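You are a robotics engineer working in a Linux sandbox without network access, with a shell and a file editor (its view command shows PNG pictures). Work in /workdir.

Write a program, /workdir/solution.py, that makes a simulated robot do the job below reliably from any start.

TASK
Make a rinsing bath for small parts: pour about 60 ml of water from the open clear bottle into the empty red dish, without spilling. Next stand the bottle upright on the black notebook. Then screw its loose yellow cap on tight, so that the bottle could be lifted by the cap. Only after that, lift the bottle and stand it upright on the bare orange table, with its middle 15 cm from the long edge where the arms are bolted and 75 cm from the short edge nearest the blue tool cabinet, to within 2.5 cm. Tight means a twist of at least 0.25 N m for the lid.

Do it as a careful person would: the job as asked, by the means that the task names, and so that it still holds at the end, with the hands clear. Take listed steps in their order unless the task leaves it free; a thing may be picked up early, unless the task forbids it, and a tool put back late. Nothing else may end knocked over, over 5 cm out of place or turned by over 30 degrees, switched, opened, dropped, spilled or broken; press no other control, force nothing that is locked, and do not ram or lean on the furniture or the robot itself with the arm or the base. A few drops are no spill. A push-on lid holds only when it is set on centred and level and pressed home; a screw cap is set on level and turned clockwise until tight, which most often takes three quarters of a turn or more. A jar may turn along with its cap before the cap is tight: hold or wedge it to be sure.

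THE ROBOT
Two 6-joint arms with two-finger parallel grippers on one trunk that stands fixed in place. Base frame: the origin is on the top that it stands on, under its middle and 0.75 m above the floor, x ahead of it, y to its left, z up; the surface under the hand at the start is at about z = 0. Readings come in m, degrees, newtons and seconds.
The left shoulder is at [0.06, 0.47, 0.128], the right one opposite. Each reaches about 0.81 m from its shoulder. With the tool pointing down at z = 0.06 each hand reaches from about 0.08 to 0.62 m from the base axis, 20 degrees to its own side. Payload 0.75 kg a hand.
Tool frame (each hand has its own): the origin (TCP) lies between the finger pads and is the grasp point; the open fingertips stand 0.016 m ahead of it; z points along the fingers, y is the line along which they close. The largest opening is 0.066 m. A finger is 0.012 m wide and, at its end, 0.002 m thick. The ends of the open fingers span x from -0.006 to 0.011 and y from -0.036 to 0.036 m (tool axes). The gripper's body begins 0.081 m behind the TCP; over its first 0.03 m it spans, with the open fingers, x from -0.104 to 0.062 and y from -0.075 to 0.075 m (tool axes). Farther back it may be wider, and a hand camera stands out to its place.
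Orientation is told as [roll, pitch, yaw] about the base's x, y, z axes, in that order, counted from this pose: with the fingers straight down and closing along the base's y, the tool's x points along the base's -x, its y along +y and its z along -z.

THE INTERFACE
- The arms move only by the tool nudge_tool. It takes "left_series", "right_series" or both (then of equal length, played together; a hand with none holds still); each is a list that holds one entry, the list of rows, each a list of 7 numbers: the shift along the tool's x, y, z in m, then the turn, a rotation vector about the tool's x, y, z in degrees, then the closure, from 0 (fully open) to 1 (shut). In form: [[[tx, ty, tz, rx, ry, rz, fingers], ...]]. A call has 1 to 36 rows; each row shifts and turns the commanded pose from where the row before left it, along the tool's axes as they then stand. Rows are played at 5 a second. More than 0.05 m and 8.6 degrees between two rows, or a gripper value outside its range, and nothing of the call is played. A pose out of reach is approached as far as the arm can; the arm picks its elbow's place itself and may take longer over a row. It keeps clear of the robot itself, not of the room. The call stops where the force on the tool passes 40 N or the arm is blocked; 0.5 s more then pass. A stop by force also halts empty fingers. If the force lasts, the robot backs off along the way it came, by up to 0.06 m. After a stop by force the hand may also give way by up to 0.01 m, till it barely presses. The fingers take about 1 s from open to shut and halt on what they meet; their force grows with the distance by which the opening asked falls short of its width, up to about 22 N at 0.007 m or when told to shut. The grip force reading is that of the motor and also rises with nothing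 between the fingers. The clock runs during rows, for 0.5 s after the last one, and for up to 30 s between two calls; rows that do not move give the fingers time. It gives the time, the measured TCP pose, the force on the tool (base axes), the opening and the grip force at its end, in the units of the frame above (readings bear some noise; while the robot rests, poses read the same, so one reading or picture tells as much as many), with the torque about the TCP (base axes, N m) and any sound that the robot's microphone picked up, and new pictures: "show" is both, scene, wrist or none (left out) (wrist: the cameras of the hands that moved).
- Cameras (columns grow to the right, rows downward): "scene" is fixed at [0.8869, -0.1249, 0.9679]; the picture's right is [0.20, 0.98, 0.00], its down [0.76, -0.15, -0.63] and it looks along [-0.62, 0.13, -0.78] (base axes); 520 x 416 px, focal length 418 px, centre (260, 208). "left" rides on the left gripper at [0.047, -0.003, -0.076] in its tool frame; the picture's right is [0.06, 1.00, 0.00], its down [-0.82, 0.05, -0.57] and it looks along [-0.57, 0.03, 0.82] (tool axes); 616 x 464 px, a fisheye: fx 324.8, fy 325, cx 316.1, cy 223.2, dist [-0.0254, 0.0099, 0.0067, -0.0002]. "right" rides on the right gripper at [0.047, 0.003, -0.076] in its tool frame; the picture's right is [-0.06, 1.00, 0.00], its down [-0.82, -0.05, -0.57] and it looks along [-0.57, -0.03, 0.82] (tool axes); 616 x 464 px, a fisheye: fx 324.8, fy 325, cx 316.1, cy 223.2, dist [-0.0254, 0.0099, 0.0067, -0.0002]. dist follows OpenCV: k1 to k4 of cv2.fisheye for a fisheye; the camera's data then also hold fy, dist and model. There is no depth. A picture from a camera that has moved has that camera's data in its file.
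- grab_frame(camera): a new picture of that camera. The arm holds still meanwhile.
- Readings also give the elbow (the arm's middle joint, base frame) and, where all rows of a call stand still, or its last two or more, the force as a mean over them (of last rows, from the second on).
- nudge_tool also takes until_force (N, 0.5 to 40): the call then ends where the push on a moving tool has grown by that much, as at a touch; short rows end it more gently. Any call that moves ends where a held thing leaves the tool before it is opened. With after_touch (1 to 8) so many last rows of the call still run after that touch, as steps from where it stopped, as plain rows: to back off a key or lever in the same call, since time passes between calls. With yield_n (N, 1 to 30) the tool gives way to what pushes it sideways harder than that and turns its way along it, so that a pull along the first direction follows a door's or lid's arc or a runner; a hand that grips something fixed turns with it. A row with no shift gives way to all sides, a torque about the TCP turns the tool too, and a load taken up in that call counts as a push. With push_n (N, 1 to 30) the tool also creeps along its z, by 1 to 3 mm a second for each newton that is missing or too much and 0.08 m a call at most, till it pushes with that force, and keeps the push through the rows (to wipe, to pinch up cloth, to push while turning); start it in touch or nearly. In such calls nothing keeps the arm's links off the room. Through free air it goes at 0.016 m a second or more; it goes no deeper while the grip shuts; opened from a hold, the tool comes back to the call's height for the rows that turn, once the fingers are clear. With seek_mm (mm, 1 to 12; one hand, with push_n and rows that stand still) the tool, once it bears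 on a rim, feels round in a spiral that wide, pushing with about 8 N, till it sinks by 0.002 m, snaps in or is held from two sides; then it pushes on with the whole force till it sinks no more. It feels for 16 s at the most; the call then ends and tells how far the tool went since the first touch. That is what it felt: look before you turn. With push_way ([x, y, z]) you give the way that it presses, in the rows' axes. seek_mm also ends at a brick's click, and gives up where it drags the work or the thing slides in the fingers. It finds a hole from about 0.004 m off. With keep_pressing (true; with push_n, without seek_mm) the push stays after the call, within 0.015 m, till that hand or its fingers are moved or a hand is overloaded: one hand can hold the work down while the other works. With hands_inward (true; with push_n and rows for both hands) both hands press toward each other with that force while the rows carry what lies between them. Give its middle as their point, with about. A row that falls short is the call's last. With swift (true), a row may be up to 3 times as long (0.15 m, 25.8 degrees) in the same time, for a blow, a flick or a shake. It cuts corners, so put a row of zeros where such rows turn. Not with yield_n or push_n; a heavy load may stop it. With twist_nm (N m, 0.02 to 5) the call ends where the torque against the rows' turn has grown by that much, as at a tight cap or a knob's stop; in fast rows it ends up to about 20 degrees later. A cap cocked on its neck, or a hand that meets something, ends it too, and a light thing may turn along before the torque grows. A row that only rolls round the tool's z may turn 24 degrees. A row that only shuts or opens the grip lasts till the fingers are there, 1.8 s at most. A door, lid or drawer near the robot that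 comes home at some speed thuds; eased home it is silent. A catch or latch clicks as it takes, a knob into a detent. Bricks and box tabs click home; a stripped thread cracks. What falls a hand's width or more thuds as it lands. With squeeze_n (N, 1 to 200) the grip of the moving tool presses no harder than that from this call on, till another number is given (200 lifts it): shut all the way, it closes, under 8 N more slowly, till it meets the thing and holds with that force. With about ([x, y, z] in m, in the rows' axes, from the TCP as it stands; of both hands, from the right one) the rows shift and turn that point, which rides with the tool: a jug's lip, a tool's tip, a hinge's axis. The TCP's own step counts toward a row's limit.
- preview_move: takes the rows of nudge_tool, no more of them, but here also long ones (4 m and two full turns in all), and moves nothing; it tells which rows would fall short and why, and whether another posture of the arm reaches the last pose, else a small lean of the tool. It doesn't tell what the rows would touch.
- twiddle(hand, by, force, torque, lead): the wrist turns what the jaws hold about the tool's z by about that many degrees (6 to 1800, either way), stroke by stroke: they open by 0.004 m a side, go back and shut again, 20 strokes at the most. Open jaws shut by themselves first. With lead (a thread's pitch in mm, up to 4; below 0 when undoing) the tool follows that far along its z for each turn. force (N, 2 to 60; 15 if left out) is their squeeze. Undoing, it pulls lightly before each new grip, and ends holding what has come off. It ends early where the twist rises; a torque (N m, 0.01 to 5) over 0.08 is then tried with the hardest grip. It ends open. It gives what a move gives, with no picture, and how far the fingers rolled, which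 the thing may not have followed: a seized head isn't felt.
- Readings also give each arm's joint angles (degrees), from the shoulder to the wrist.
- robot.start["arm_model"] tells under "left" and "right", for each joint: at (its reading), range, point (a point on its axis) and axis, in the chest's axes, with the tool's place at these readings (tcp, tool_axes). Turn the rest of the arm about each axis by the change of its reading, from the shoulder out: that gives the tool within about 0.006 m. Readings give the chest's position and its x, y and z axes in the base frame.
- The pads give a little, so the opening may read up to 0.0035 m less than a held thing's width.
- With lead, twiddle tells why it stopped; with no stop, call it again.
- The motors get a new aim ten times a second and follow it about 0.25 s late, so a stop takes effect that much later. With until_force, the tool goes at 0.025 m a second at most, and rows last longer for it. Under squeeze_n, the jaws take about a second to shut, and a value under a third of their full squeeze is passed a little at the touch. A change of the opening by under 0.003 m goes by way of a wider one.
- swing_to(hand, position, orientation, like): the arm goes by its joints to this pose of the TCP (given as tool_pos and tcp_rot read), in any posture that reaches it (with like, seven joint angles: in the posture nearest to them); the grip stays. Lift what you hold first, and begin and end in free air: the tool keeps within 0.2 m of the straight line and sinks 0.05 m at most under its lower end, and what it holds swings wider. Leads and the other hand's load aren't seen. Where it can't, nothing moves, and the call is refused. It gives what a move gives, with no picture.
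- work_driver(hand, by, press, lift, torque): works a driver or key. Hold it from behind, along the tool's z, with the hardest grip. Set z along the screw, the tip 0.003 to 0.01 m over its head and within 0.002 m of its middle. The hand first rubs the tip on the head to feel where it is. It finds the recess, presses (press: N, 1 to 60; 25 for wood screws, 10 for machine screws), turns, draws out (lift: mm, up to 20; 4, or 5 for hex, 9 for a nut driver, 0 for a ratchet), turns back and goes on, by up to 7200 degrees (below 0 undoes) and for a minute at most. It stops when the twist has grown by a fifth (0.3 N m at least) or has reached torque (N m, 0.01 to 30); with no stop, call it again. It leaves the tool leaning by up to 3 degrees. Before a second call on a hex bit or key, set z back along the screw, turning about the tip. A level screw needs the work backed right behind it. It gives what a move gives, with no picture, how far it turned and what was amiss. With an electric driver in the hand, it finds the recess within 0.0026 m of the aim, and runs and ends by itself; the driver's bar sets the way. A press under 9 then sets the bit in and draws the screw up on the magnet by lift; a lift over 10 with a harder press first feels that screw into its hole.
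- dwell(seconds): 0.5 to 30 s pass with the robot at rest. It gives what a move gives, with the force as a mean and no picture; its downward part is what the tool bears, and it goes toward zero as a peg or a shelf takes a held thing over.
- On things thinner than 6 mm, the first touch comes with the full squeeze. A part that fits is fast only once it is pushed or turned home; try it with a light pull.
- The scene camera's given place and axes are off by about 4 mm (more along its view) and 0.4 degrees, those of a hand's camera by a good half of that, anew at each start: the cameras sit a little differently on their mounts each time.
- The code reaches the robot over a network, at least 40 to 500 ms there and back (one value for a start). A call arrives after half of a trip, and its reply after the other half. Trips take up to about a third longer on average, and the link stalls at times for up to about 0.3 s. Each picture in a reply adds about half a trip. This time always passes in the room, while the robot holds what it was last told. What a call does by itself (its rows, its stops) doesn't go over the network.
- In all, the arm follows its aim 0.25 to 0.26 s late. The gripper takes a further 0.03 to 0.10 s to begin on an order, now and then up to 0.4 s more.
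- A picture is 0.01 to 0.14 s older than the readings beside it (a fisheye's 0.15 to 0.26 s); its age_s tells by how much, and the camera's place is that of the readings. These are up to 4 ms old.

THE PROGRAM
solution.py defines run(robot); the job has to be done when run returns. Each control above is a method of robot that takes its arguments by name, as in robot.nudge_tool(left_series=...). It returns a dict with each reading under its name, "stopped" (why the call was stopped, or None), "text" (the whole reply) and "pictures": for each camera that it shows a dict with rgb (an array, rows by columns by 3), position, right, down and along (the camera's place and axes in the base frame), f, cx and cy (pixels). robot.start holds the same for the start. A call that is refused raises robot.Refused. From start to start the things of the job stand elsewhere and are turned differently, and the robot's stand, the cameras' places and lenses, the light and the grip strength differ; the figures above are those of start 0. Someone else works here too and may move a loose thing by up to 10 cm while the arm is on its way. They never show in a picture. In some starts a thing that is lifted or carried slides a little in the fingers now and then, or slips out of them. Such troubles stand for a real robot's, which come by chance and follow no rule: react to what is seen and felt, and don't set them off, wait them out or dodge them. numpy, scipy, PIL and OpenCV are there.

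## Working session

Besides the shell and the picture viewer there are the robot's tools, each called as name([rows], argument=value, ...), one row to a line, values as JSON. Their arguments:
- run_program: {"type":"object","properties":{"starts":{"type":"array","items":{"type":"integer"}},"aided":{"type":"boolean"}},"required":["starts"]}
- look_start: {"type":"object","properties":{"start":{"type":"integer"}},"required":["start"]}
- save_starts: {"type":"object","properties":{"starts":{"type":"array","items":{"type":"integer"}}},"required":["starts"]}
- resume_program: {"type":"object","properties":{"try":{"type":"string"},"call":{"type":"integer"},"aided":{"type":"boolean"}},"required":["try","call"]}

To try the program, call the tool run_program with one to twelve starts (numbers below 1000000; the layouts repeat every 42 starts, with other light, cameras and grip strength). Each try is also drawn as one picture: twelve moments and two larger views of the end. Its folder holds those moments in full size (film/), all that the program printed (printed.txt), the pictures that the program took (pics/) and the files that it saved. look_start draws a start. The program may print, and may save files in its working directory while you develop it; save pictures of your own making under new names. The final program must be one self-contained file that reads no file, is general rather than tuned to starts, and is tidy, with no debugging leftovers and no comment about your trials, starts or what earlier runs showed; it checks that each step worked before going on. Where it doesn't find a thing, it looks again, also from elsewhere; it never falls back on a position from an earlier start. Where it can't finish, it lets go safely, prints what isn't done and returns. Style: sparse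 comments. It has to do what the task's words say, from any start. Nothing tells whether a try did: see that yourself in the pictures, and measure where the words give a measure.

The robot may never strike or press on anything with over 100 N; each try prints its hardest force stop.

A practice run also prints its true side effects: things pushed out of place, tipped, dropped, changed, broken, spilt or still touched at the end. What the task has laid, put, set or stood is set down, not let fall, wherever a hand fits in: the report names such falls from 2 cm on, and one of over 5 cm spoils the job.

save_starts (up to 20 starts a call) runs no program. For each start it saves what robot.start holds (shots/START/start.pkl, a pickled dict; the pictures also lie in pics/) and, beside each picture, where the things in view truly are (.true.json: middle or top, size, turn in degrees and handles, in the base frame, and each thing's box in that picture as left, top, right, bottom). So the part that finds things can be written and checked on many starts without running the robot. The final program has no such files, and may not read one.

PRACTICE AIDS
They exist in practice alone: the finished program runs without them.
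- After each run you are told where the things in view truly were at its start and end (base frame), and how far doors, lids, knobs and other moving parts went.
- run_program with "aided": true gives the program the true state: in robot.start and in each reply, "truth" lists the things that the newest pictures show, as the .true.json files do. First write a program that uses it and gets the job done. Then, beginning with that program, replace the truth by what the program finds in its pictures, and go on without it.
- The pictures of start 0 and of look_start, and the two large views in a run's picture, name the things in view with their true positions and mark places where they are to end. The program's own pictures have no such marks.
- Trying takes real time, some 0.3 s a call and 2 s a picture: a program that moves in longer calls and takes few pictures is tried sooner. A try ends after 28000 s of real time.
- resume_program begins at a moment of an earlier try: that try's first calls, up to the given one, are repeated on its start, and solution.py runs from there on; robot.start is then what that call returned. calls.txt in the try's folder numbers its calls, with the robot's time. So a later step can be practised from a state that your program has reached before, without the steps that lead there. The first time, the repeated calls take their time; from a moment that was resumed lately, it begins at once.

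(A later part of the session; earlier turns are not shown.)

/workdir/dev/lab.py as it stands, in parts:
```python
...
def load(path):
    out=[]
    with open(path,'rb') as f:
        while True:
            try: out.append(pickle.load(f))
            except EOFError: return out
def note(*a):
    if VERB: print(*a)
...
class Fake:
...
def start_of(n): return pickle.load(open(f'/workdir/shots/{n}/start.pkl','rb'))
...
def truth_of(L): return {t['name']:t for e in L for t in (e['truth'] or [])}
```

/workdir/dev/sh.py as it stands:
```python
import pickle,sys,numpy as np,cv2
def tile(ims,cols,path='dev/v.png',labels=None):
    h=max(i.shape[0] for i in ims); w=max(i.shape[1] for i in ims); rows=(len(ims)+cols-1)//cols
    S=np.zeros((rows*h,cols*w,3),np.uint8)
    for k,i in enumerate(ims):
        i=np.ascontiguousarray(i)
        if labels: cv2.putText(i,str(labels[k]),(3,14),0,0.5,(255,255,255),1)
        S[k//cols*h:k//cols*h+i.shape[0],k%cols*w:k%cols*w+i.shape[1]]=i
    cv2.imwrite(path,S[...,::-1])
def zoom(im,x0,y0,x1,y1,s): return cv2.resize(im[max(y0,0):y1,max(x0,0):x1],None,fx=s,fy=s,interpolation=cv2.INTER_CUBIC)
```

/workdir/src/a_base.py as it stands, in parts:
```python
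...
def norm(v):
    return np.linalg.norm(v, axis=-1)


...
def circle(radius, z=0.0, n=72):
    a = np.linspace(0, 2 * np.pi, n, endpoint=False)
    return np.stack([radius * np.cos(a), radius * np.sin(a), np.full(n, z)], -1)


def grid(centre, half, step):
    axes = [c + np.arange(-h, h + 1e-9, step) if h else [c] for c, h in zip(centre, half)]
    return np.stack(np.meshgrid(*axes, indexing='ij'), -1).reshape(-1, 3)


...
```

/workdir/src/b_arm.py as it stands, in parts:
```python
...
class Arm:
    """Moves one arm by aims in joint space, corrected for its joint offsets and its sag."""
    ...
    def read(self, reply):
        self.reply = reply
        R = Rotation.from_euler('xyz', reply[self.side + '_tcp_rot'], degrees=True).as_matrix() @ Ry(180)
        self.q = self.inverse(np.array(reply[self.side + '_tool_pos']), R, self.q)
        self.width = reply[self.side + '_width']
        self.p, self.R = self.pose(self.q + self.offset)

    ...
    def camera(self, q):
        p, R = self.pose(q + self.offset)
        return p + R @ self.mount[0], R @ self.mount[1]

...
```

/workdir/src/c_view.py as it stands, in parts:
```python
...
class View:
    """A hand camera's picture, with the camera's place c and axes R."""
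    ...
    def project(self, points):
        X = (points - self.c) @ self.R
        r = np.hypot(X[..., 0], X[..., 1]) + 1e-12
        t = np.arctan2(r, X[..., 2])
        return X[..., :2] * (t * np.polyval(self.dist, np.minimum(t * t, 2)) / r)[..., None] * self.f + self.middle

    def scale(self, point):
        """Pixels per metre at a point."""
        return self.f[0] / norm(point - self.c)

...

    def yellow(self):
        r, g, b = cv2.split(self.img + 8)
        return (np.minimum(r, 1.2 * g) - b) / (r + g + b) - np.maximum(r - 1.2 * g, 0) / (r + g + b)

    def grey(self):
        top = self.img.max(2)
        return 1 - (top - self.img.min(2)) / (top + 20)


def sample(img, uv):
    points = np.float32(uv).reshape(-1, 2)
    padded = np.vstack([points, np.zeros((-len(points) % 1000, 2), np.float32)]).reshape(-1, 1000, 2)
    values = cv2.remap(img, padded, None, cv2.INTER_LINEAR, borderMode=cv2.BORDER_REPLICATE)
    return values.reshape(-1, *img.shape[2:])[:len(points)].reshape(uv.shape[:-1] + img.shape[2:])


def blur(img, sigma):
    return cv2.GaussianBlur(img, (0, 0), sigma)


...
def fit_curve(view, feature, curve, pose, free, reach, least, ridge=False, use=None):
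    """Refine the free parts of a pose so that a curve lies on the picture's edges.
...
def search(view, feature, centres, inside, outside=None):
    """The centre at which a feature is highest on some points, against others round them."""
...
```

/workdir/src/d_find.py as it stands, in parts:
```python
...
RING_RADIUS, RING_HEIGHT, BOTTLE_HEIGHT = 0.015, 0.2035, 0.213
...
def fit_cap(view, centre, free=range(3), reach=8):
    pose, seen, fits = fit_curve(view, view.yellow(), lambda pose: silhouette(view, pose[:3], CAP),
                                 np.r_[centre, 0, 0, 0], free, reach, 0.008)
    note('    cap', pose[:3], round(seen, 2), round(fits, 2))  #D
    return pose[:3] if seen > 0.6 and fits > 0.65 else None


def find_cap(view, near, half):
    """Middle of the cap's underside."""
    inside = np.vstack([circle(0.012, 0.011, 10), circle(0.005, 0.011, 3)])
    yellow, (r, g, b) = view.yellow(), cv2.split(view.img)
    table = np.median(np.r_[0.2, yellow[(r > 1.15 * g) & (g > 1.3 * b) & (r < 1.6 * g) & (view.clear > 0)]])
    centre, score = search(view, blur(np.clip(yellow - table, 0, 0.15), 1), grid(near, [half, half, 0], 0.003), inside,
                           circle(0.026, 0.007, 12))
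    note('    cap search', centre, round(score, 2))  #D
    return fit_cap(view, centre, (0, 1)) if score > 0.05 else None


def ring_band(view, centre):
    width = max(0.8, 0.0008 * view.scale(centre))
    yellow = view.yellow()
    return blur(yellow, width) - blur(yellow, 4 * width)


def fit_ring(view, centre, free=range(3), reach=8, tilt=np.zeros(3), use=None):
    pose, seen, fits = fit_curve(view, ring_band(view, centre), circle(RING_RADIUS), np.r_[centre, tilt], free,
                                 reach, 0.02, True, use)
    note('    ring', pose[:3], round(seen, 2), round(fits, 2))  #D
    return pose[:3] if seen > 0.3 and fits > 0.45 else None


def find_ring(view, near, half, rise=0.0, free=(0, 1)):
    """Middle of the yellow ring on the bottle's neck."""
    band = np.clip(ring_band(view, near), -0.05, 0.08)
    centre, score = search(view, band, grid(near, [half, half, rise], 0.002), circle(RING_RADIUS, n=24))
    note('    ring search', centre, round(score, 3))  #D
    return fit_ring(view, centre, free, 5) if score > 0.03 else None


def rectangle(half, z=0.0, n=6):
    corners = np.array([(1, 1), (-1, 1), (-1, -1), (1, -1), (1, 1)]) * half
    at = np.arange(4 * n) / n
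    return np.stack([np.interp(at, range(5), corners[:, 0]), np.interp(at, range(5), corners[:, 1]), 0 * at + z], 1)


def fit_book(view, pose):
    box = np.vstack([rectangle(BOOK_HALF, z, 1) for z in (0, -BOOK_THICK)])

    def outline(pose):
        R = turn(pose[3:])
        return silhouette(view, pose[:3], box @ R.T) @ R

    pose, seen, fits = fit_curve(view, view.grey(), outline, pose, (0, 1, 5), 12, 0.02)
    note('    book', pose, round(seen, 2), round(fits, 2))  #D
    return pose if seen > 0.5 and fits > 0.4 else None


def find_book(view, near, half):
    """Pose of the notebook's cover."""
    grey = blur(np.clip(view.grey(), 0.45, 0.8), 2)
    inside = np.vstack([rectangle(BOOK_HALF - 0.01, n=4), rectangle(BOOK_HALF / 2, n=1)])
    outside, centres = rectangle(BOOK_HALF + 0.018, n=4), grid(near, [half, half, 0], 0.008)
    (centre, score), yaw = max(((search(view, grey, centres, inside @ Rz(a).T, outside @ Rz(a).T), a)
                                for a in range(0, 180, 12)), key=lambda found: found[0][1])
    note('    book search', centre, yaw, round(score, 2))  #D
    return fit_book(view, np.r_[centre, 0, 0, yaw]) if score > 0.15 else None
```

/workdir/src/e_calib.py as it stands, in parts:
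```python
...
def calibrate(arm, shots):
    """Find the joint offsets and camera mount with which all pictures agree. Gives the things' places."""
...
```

View /workdir/dev/v.png

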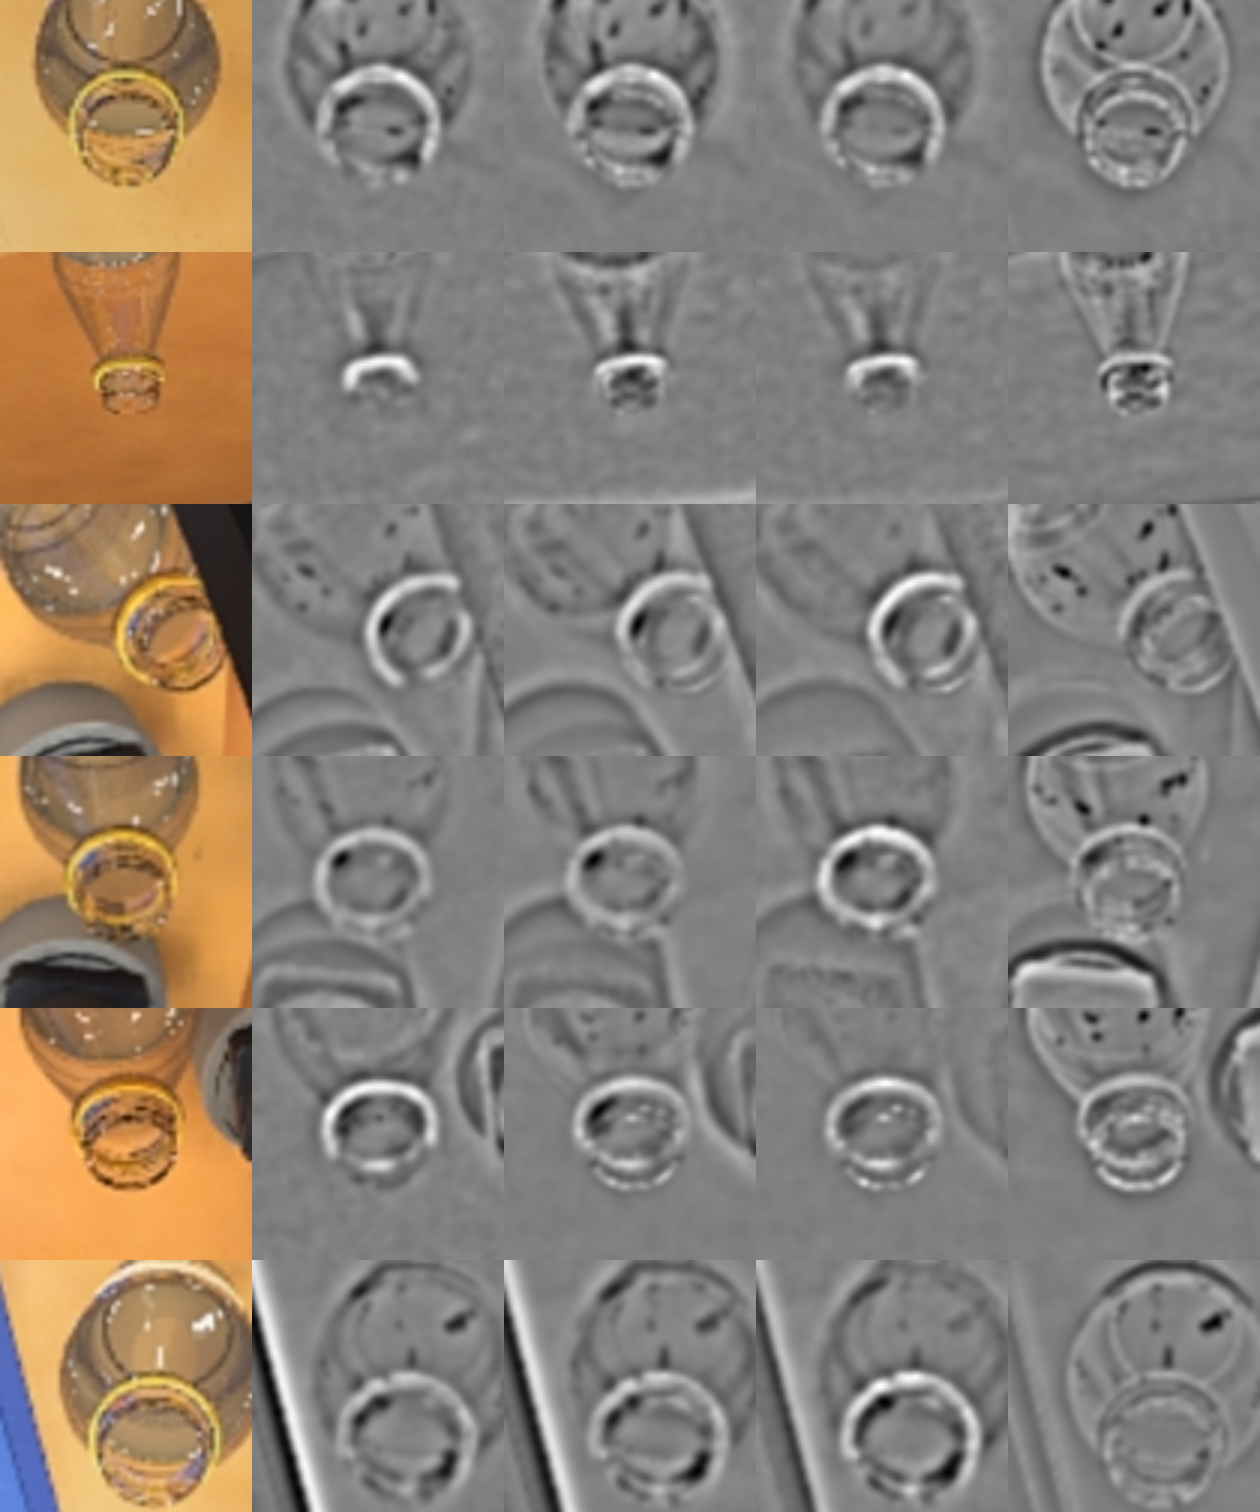

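```bash
cd /workdir; python - <<'E'
s=open('src/c_view.py').read()
a=s.index('    def yellow(self):'); b=s.index('def sample(')
s=s[:a]+'''    def yellow(self):
        r, g, b = cv2.split(self.img + 8)
        return np.clip((np.minimum(g, 1.1 * r) * 2 - r - b) / (r + g + b), -0.05, 1)

    def grey(self):
        r, _, b = cv2.split(blur(self.img, 1) + 5)
        return -np.abs(np.log(b / r) + 0.05)


'''+s[b:]
open('src/c_view.py','w').write(s)
s=open('src/d_find.py').read()
s=s.replace('np.r_[0.2, yellow','np.r_[0.04, yellow').replace('yellow - table, 0, 0.15','yellow - table, 0, 0.1').replace('if score > 0.05 else','if score > 0.04 else').replace('reach, 0.008)','reach, 0.006)')
a=s.index('def ring_band('); b=s.index('def rectangle(')
s=s[:a]+'''def ring_band(view, centre):
    """How much yellower each pixel is than its surroundings, for bands as thin as the ring."""
    size = 2 * int(0.004 * view.scale(centre) + 1.5) + 1
    return cv2.morphologyEx(blur(view.yellow(), max(0.8, size / 12)), cv2.MORPH_TOPHAT,
                            cv2.getStructuringElement(cv2.MORPH_ELLIPSE, (size, size)))


def near_side(view, centre, points):
    """Which points of the ring are not behind the neck."""
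    return (points - centre) @ (view.c - centre) > -0.3 * RING_RADIUS * norm(view.c - centre)


def fit_ring(view, centre, free=range(3), reach=8, tilt=np.zeros(3)):
    pose, seen, fits = fit_curve(view, ring_band(view, centre), circle(RING_RADIUS), np.r_[centre, tilt], free,
                                 reach, 0.025, True, lambda points: near_side(view, centre, points))
    note('    ring', pose[:3], round(seen, 2), round(fits, 2))  #D
    return pose[:3] if seen > 0.3 and fits > 0.6 else None


def find_ring(view, near, half, rise=0.0, free=(0, 1)):
    """Middle of the yellow ring on the bottle's neck."""
    band = np.minimum(ring_band(view, near), 0.1)
    centre, score = search(view, band, grid(near, [half, half, rise], 0.002), circle(RING_RADIUS, n=20),
                           circle(RING_RADIUS + 0.006, n=12))
    note('    ring search', centre, round(score, 3))  #D
    return fit_ring(view, centre, free, 5) if score > 0.025 else None


'''+s[b:]
s=s.replace('blur(np.clip(view.grey(), 0.45, 0.8), 2)','blur(np.clip(view.grey(), -0.5, -0.2), 2)').replace('(0, 1, 5), 12, 0.02)','(0, 1, 5), 12, 0.03)')
open('src/d_find.py','w').write(s)
E
cat > dev/d6.py <<'E'
from lab import *
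import lab
rec=[]
lab.note=lambda *a: rec.append(a)
names={'dish':'red parts dish','cap':'lid','notebook':'notebook','bottle':'water bottle'}
which=sys.argv[1:]
for d in sorted(glob.glob('runs/021_*')):
    n=int(d.split('start')[1]); L=load(d+'/log.pkl'); arm=Arm(Fake(start_of(n)),'right')
    P=calibrate(arm,[(e['pic'],e['q']) for e in L[2:]]); T=truth_of(L)
    for k in which:
        out=[]; tr=np.r_[T[names[k]]['centre'][:2],THINGS[k][1][2]]
        for e in L[2:]:
            v=View(e['pic'],*arm.camera(e['q']),True); rec.clear(); f=THINGS[k][0](v,*THINGS[k][1:])
            vis=sample(v.clear,v.project(tr[None]))[0]>0.5; hit=norm(rec[0][1][:2]-tr[:2])<0.03
            out.append(('V' if vis else '-')+('h' if hit else 'm')+('+' if f is not None else ' ')+f'{rec[0][-1]:.2f}'+(f'/{rec[1][-2]:.1f}/{rec[1][-1]:.1f}' if len(rec)>1 else '        '))
        print(f'{n:3d}',k[:3],' | '.join(out))
E
python dev/d6.py bottle cap notebook | sort -k2,2 -s
```

```text
  1 bot -m 0.02         | -m+0.04/0.6/0.7 | Vh+0.05/0.5/0.7 | -m 0.03/0.7/0.0 | Vh+0.06/0.7/0.9 | -m 0.03/0.7/0.0 | Vh+0.06/0.7/1.0
 13 bot -m+0.05/0.4/0.6 | -m+0.05/0.6/0.6 | Vh+0.05/0.5/0.9 | -m 0.03/0.4/0.5 | Vh 0.02         | -m 0.03/0.7/0.0 | Vh+0.05/0.7/1.0
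 20 bot -m 0.04/0.5/0.4 | -m 0.04/0.6/0.6 | Vh+0.05/0.5/0.8 | -m 0.03/0.7/0.0 | Vh+0.07/0.7/0.9 | -h+0.03/0.4/1.0 | Vh+0.06/0.6/1.0
 28 bot -m 0.03/0.5/0.5 | -m+0.04/0.7/0.7 | Vh+0.05/0.5/0.9 | -m 0.03/0.4/0.0 | Vh 0.02         | -m 0.03/0.7/0.0 | Vh+0.05/0.7/0.9
 33 bot Vh+0.05/0.5/1.0 | -m 0.02         | Vh+0.06/0.6/1.0 | Vh+0.04/0.7/0.9 | -m 0.01         | Vh+0.06/0.7/0.9 | -m 0.01        
 37 bot -m 0.03/0.6/0.0 | -m 0.03/0.7/0.6 | Vh+0.05/0.5/0.7 | -m 0.04/0.5/0.0 | Vh 0.01         | -m 0.03/0.7/0.0 | Vh+0.04/1.0/0.7
  4 bot Vh+0.07/0.6/1.0 | Vh+0.07/0.6/1.0 | Vh+0.05/0.6/0.8 | -m 0.02         | Vh+0.07/1.0/1.0 | Vh+0.05/1.0/0.6 | -h+0.03/0.5/0.8
  7 bot -m 0.04/0.6/0.5 | -m 0.04/0.6/0.4 | Vh+0.05/0.5/0.7 | Vh+0.07/0.5/1.0 | Vh+0.05/0.7/0.9 | Vh+0.04/0.6/1.0 | Vh+0.04/0.6/0.9
  1 cap -m 0.02         | Vh+0.10/1.0/1.0 | Vh+0.09/1.0/1.0 | Vh+0.09/0.8/1.0 | -h 0.01         | Vh+0.09/1.0/1.0 | Vh+0.09/1.0/1.0
 13 cap Vh+0.10/1.0/1.0 | Vh+0.10/1.0/1.0 | Vh+0.10/1.0/1.0 | Vh+0.09/1.0/1.0 | Vh+0.09/1.0/1.0 | Vh+0.09/1.0/1.0 | Vh+0.09/1.0/1.0
 20 cap -m 0.02         | Vh+0.10/1.0/1.0 | Vh+0.10/1.0/1.0 | Vh+0.10/1.0/1.0 | Vh+0.09/0.7/1.0 | Vh+0.09/1.0/1.0 | Vh+0.09/1.0/1.0
 28 cap -m 0.03         | Vh+0.10/1.0/1.0 | Vh+0.09/1.0/1.0 | Vh+0.10/1.0/1.0 | Vh+0.09/1.0/1.0 | Vh+0.09/1.0/1.0 | Vh+0.09/1.0/1.0
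 33 cap -h 0.06/0.4/1.0 | Vh+0.10/1.0/1.0 | Vh+0.09/1.0/1.0 | Vh+0.09/1.0/1.0 | Vh+0.10/1.0/1.0 | Vh+0.09/1.0/1.0 | Vh+0.09/1.0/1.0
 37 cap Vh+0.09/0.7/1.0 | Vh+0.10/1.0/1.0 | Vh+0.09/1.0/1.0 | Vh+0.09/1.0/1.0 | Vh+0.09/1.0/1.0 | Vh+0.09/1.0/1.0 | Vh+0.09/1.0/1.0
  4 cap Vh+0.10/0.8/1.0 | Vh+0.10/1.0/1.0 | Vh+0.10/1.0/1.0 | Vh+0.09/1.0/1.0 | Vh+0.10/1.0/1.0 | Vh+0.09/1.0/1.0 | Vh+0.08/1.0/1.0
  7 cap -m 0.06/1.0/0.4 | Vh+0.10/1.0/1.0 | Vh+0.10/1.0/1.0 | Vh+0.09/1.0/1.0 | Vh+0.10/1.0/1.0 | Vh+0.10/1.0/1.0 | Vh+0.10/1.0/1.0
  1 not -m+0.15/0.7/0.6 | Vh+0.25/0.6/0.7 | Vh+0.29/0.8/0.8 | Vh+0.29/1.0/0.7 | Vh+0.29/0.9/0.7 | -h+0.24/0.7/0.7 | Vh+0.27/0.8/0.5
 13 not Vh+0.30/1.0/0.7 | -m+0.19/0.5/0.9 | -m 0.12         | -m 0.17/0.9/0.3 | Vh+0.29/0.7/0.8 | Vh+0.29/1.0/0.6 | Vh+0.29/0.9/0.6
 20 not Vh+0.29/0.9/0.7 | Vh+0.29/0.8/0.8 | Vh+0.29/0.9/0.6 | -m 0.10         | Vh+0.23/0.6/1.0 | Vh+0.28/1.0/0.7 | Vh+0.27/1.0/0.6
 28 not -m 0.13         | Vh+0.30/1.0/0.6 | Vh+0.29/0.9/0.7 | Vh+0.25/0.9/0.6 | Vh+0.28/1.0/0.7 | -m 0.11         | Vh+0.28/0.8/0.6
 33 not Vh+0.29/0.7/0.7 | Vh+0.29/1.0/0.5 | -h 0.20/0.5/1.0 | -m+0.16/1.0/0.4 | Vh+0.26/1.0/0.5 | Vh+0.28/0.8/0.6 | Vh+0.27/1.0/0.5
 37 not Vh+0.27/0.7/0.6 | Vh+0.29/1.0/0.7 | -m 0.12         | Vh+0.24/0.6/0.7 | Vh+0.28/1.0/0.5 | Vh+0.24/0.6/0.8 | Vh+0.28/1.0/0.5
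  4 not -m+0.15/0.5/0.8 | Vh+0.29/1.0/0.7 | Vh+0.29/0.9/0.8 | Vh+0.25/0.7/0.6 | Vh+0.28/1.0/0.7 | Vh 0.19/0.6/0.3 | Vh+0.28/1.0/0.6
  7 not Vh+0.26/1.0/0.6 | -m 0.11         | -m 0.16/0.8/0.3 | -m+0.15/1.0/0.5 | -m 0.11         | Vh+0.28/1.0/0.6 | Vh+0.26/0.7/0.7
```

```bash
cd /workdir && ls && ls src dev && cat src/a_base.py src/b_arm.py
```

```text
dev
pics
runs
shots
solution.py
src
start0
dev:
build.py
cam.py
crop.py
d1.py
d2.py
d3.py
d4.py
d5.py
d6.py
exp1.py
exp10.py
exp11.py
exp12.py
exp13.py
exp14.py
exp2.py
exp3.py
exp4.py
exp5.py
exp6.py
exp7.py
exp8.py
exp9.py
feas.py
g1.py
gt.pkl
gt.py
gt2.py
gt3.py
gt4.pkl
gt4.py
gt5.py
k0.py
lab.py
lib0.py
lib1.py
lib2.py
notes.sh
prof.py
reach.py
sh.py
sheet.py
sheet0.png
sheet1.png
sheet2.png
sheet3.png
t1.py
t2.py
t3.py
tab.py
v.png
v0.py
v2.png
x0.py

src:
a_base.py
b_arm.py
c_view.py
d_find.py
e_calib.py
"""Pour 60 ml into the dish, cap the bottle on the notebook, then stand it at its place on the table."""
import cv2
import numpy as np
from scipy.ndimage import gaussian_filter1d
from scipy.optimize import least_squares
from scipy.spatial.transform import Rotation
import pickle  #D
np.set_printoptions(precision=4, suppress=True, linewidth=250)  #D
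NOTES = []  #D
def note(*a):  #D
    if not NOTES: NOTES.append(open('notes.txt', 'w'))  #D
    print(*a, file=NOTES[0], flush=True)  #D

UP = np.array([0.0, 0.0, 1.0])


class Failed(Exception):
    pass


# ---------------------------------------------------------------- geometry

def turn(v):
    """Rotation matrix of a rotation vector in degrees."""
    return cv2.Rodrigues(np.radians(np.asarray(v, float)))[0]


def turn_of(R):
    return Rotation.from_matrix(R).as_rotvec(degrees=True)


def Ry(a):
    return turn([0, a, 0])


def Rz(a):
    return turn([0, 0, a])


def tool_axes(heading, down, roll=0.0):
    return Rz(heading) @ Ry(90 + down) @ Rz(roll)


def way(heading):
    return Rz(heading)[:, 0]


def bearing(v):
    return np.degrees(np.arctan2(v[1], v[0]))


def wrap(a):
    return (a + 180) % 360 - 180


def norm(v):
    return np.linalg.norm(v, axis=-1)


def flat(v):
    return np.array([v[0], v[1], 0.0])


def circle(radius, z=0.0, n=72):
    a = np.linspace(0, 2 * np.pi, n, endpoint=False)
    return np.stack([radius * np.cos(a), radius * np.sin(a), np.full(n, z)], -1)


def grid(centre, half, step):
    axes = [c + np.arange(-h, h + 1e-9, step) if h else [c] for c, h in zip(centre, half)]
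    return np.stack(np.meshgrid(*axes, indexing='ij'), -1).reshape(-1, 3)


def robust_fit(residual, x, scale, rounds=5):
    x = np.array(x, float)
    for _ in range(rounds):
        r = residual(x)
        J = np.stack([(residual(x + 1e-5 * e) - r) / 1e-5 for e in np.eye(len(x))], 1)
        w = 1 / np.sqrt(1 + (r / scale) ** 2)
        x -= np.linalg.lstsq(J * w[:, None], r * w, rcond=None)[0]
    return x


# ---------------------------------------------------------------- arms

UPPER_ARM = np.array([0.0595, 0.0, 0.3])
FOREARM, HAND = 0.3, 0.1997
STIFFNESS = np.array([100, 200, 400, 30, 60, 10.4])  # N m per radian
MOVING_JOINTS = [0, 1, 3, 4, 5, 6]


def camera_pose(picture):
    axes = np.array([picture['right'], picture['down'], picture['along']], float).T
    return np.array(picture['position'], float), Rotation.from_matrix(axes).as_matrix()


class Arm:
    """Moves one arm by aims in joint space, corrected for its joint offsets and its sag."""

    def __init__(self, robot, side):
        self.robot, self.side = robot, side
        model = robot.start['arm_model'][side]
        self.shoulder = np.array(model['point'][1]) + robot.start['chest position']
        self.range = np.array(model['range'])[MOVING_JOINTS]
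        self.offset, self.lift = np.zeros(6), 0.0
        self.q = np.array([0, -20, 90, 0, 100, 0.0])
        if side == 'right':
            self.q = np.array(robot.start['right_joint angles'])[MOVING_JOINTS]
        self.read(robot.start)
        self.closure = 0.0
        self.closure = 0.0 if self.width > 0.063 else 1.0 if self.reply[side + '_grip_force'] > 5 else 1 - self.width / 0.066  #D
        p, R = self.forward(self.q)
        c, axes = camera_pose(robot.start['pictures'][side]) if side in robot.start['pictures'] else camera_pose(robot.grab_frame(camera=side)['pictures'][side])  #D
        #R c, axes = camera_pose(robot.start['pictures'][side])
        self.read_mount = self.mount = (R.T @ (c - p), R.T @ axes)
        self.home = self.q.copy()
        self.resync()

    def forward(self, q):
        swing = Rz(q[0])
        fore = swing @ Ry(q[1] + q[2])
        R = fore @ Rz(q[3]) @ Ry(q[4]) @ Rz(q[5])
        return self.shoulder + swing @ Ry(q[1]) @ UPPER_ARM + fore[:, 2] * FOREARM + R[:, 2] * HAND, R

    def inverse(self, p, R, near):
        wrist = p - R[:, 2] * HAND - self.shoulder
        far, upper = norm(wrist), norm(UPPER_ARM)

        def corner(a, b):
            return np.degrees(np.arccos(np.clip((a * a + far * far - b * b) / (2 * a * far), -1, 1)))

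        lean = np.degrees(np.arccos(wrist[2] / far))
        q2 = lean - corner(upper, FOREARM) - np.degrees(np.arctan2(UPPER_ARM[0], UPPER_ARM[2]))
        fore = lean + corner(FOREARM, upper)
        M = (Rz(bearing(wrist)) @ Ry(fore)).T @ R
        a, b, c = bearing(M[:, 2]), np.degrees(np.arccos(np.clip(M[2, 2], -1, 1))), bearing([-M[2, 0], M[2, 1]])
        steps = [wrap(np.array(w) - near[3:]) for w in ((a, b, c), (a + 180, -b, c + 180))]
        return np.r_[bearing(wrist), q2, fore - q2, near[3:] + min(steps, key=lambda s: np.abs(s).sum())]

    def pose(self, q):
        p, R = self.forward(q)
        return p + UP * self.lift, R

    def solve(self, p, R, near=None):
        return self.inverse(p - UP * self.lift, R, self.goal if near is None else near)

    def margin(self, q):
        """Degrees left to the nearest joint limit."""
        q = q - self.offset
        return min(np.minimum(q - self.range[:, 0], self.range[:, 1] - q).min(), q[2] - 20)

    def read(self, reply):
        self.reply = reply
        R = Rotation.from_euler('xyz', reply[self.side + '_tcp_rot'], degrees=True).as_matrix() @ Ry(180)
        self.q = self.inverse(np.array(reply[self.side + '_tool_pos']), R, self.q)
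        self.width = reply[self.side + '_width']
        self.p, self.R = self.pose(self.q + self.offset)

    def resync(self):
        self.sent, self.goal, self.trim = self.q.copy(), self.q + self.offset, np.zeros(6)

    @property
    def aim(self):
        return self.pose(self.goal)

    def line(self, poses, step=0.03, swing=6.0):
        q, (p0, R0), path = self.goal, self.aim, []
        for p1, R1 in poses:
            spin = turn_of(R0.T @ R1)
            n = max(1, int(np.ceil(max(norm(p1 - p0) / step, norm(spin) / swing) - 1e-6)))
            for u in np.arange(1, n + 1) / n:
                q = self.solve(p0 + (p1 - p0) * u, R0 @ turn(spin * u), q)
                path.append(q)
            p0, R0 = p1, R1
        return path

    def arc(self, *stations, step=0.03, swing=7.0):
        path = []
        for a, b in zip((self.goal,) + stations, stations):
            poses = [self.forward(a + (b - a) * u) for u in np.linspace(0, 1, 9)]
            n = 8 * max(max(norm(s[0] - r[0]) / step, norm(turn_of(r[1].T @ s[1])) / swing)
                        for r, s in zip(poses, poses[1:]))
            n = int(max(n, np.abs(b - a).max() / (1.5 * swing))) + 1
            path += [a + (b - a) * i / n for i in range(1, n + 1)]
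        return path

    def play(self, path, **options):
        """Follow a path of joint angles. False if the robot stopped on the way."""
        if min(self.margin(q) for q in path) < -1:
            note('LIMIT', [q for q in path if self.margin(q) < -1][0])  #D
            raise Failed('a pose is out of reach')
        for first in range(0, len(path), 36):
            rows, (p0, R0) = [], self.forward(self.sent)
            for q in path[first:first + 36]:
                self.goal, self.sent = q, q - self.offset + self.trim
                p1, R1 = self.forward(self.sent)
                rows.append([float(x) for x in (*(R0.T @ (p1 - p0)), *turn_of(R0.T @ R1), self.closure)])
                p0, R0 = p1, R1
            self.read(self.robot.nudge_tool(**{self.side + '_series': [rows]}, **options))
            self.say('  .', len(rows))  #D
            if self.reply['stopped']:
                self.resync()
                return False
        return True

    def follow(self, path):
        if not self.play(path):
            raise Failed('the arm was stopped on its way')

    def go(self, p, R=None, step=0.03, swing=6.0):
        self.follow(self.line([(p, self.aim[1] if R is None else R)], step, swing))

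    def settle(self, tries=2, within=0.0015):
        for _ in range(tries):
            p, R = self.aim
            if norm(p - self.p) < within and norm(turn_of(self.R.T @ R)) < 0.6:
                break
            self.trim += self.goal - self.offset - self.q
            self.play([self.goal])

    def grip(self, closure):
        self.closure = closure
        self.play([self.goal])

    def wait(self, seconds):
        self.read(self.robot.dwell(seconds=seconds))

    def picture(self):
        """A new picture and the joint angles at which it was taken."""
        reply = self.robot.grab_frame(camera=self.side)  #D
        picture = reply['pictures'][self.side]  #D
        #R picture = self.robot.grab_frame(camera=self.side)['pictures'][self.side]
        c, axes = camera_pose(picture)
        R = axes @ self.read_mount[1].T
        self.q = self.inverse(c - R @ self.read_mount[0], R, self.q)
        self.p, self.R = self.pose(self.q + self.offset)
        self.keep(picture, reply.get('truth'))  #D
        return picture, self.q

    def camera(self, q):
        p, R = self.pose(q + self.offset)
        return p + R @ self.mount[0], R @ self.mount[1]

    def look(self):
        picture, q = self.picture()
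        return View(picture, *self.camera(q), self.closure < 0.1)

    def keep(self, picture, truth):  #D
        with open('log.pkl', 'ab') as f: pickle.dump(dict(side=self.side, pic=picture, q=self.q, cam=self.camera(self.q), p=self.p, R=self.R, truth=truth, closure=self.closure, t=self.reply['t'], offset=self.offset, lift=self.lift, mount=self.mount), f)  #D
        NOTES.append(0) if NOTES else note('start')  #D
        note('  pic', len(NOTES) - 2, self.side, *[(t['name'][-6:], t['centre'], t.get('yaw'), t.get('tilt')) for t in truth or [] if t['name'] in ('water bottle', 'lid')])  #D

    def say(self, *tag):  #D
        d = self.reply; p, R = self.aim; s = self.side  #D
        extra = [l for l in d['text'].split('\n') if not l.startswith(('left_', 'right_', 'chest', 't:', 'right joints', 'left joints', 'stops so far'))]  #D
        note(*tag, s[0], 't', d['t'], 'p', self.p, 'e', np.round((p - self.p) * 1000, 1), np.round(turn_of(R @ self.R.T), 1), 'q', self.q.round(1), 'F', d[s + '_ft_force'], 'Tz', d[s + '_ft_torque'][2], 'w', self.width, d[s + '_grip_force'], d['stopped'] or '', *extra)  #D
```

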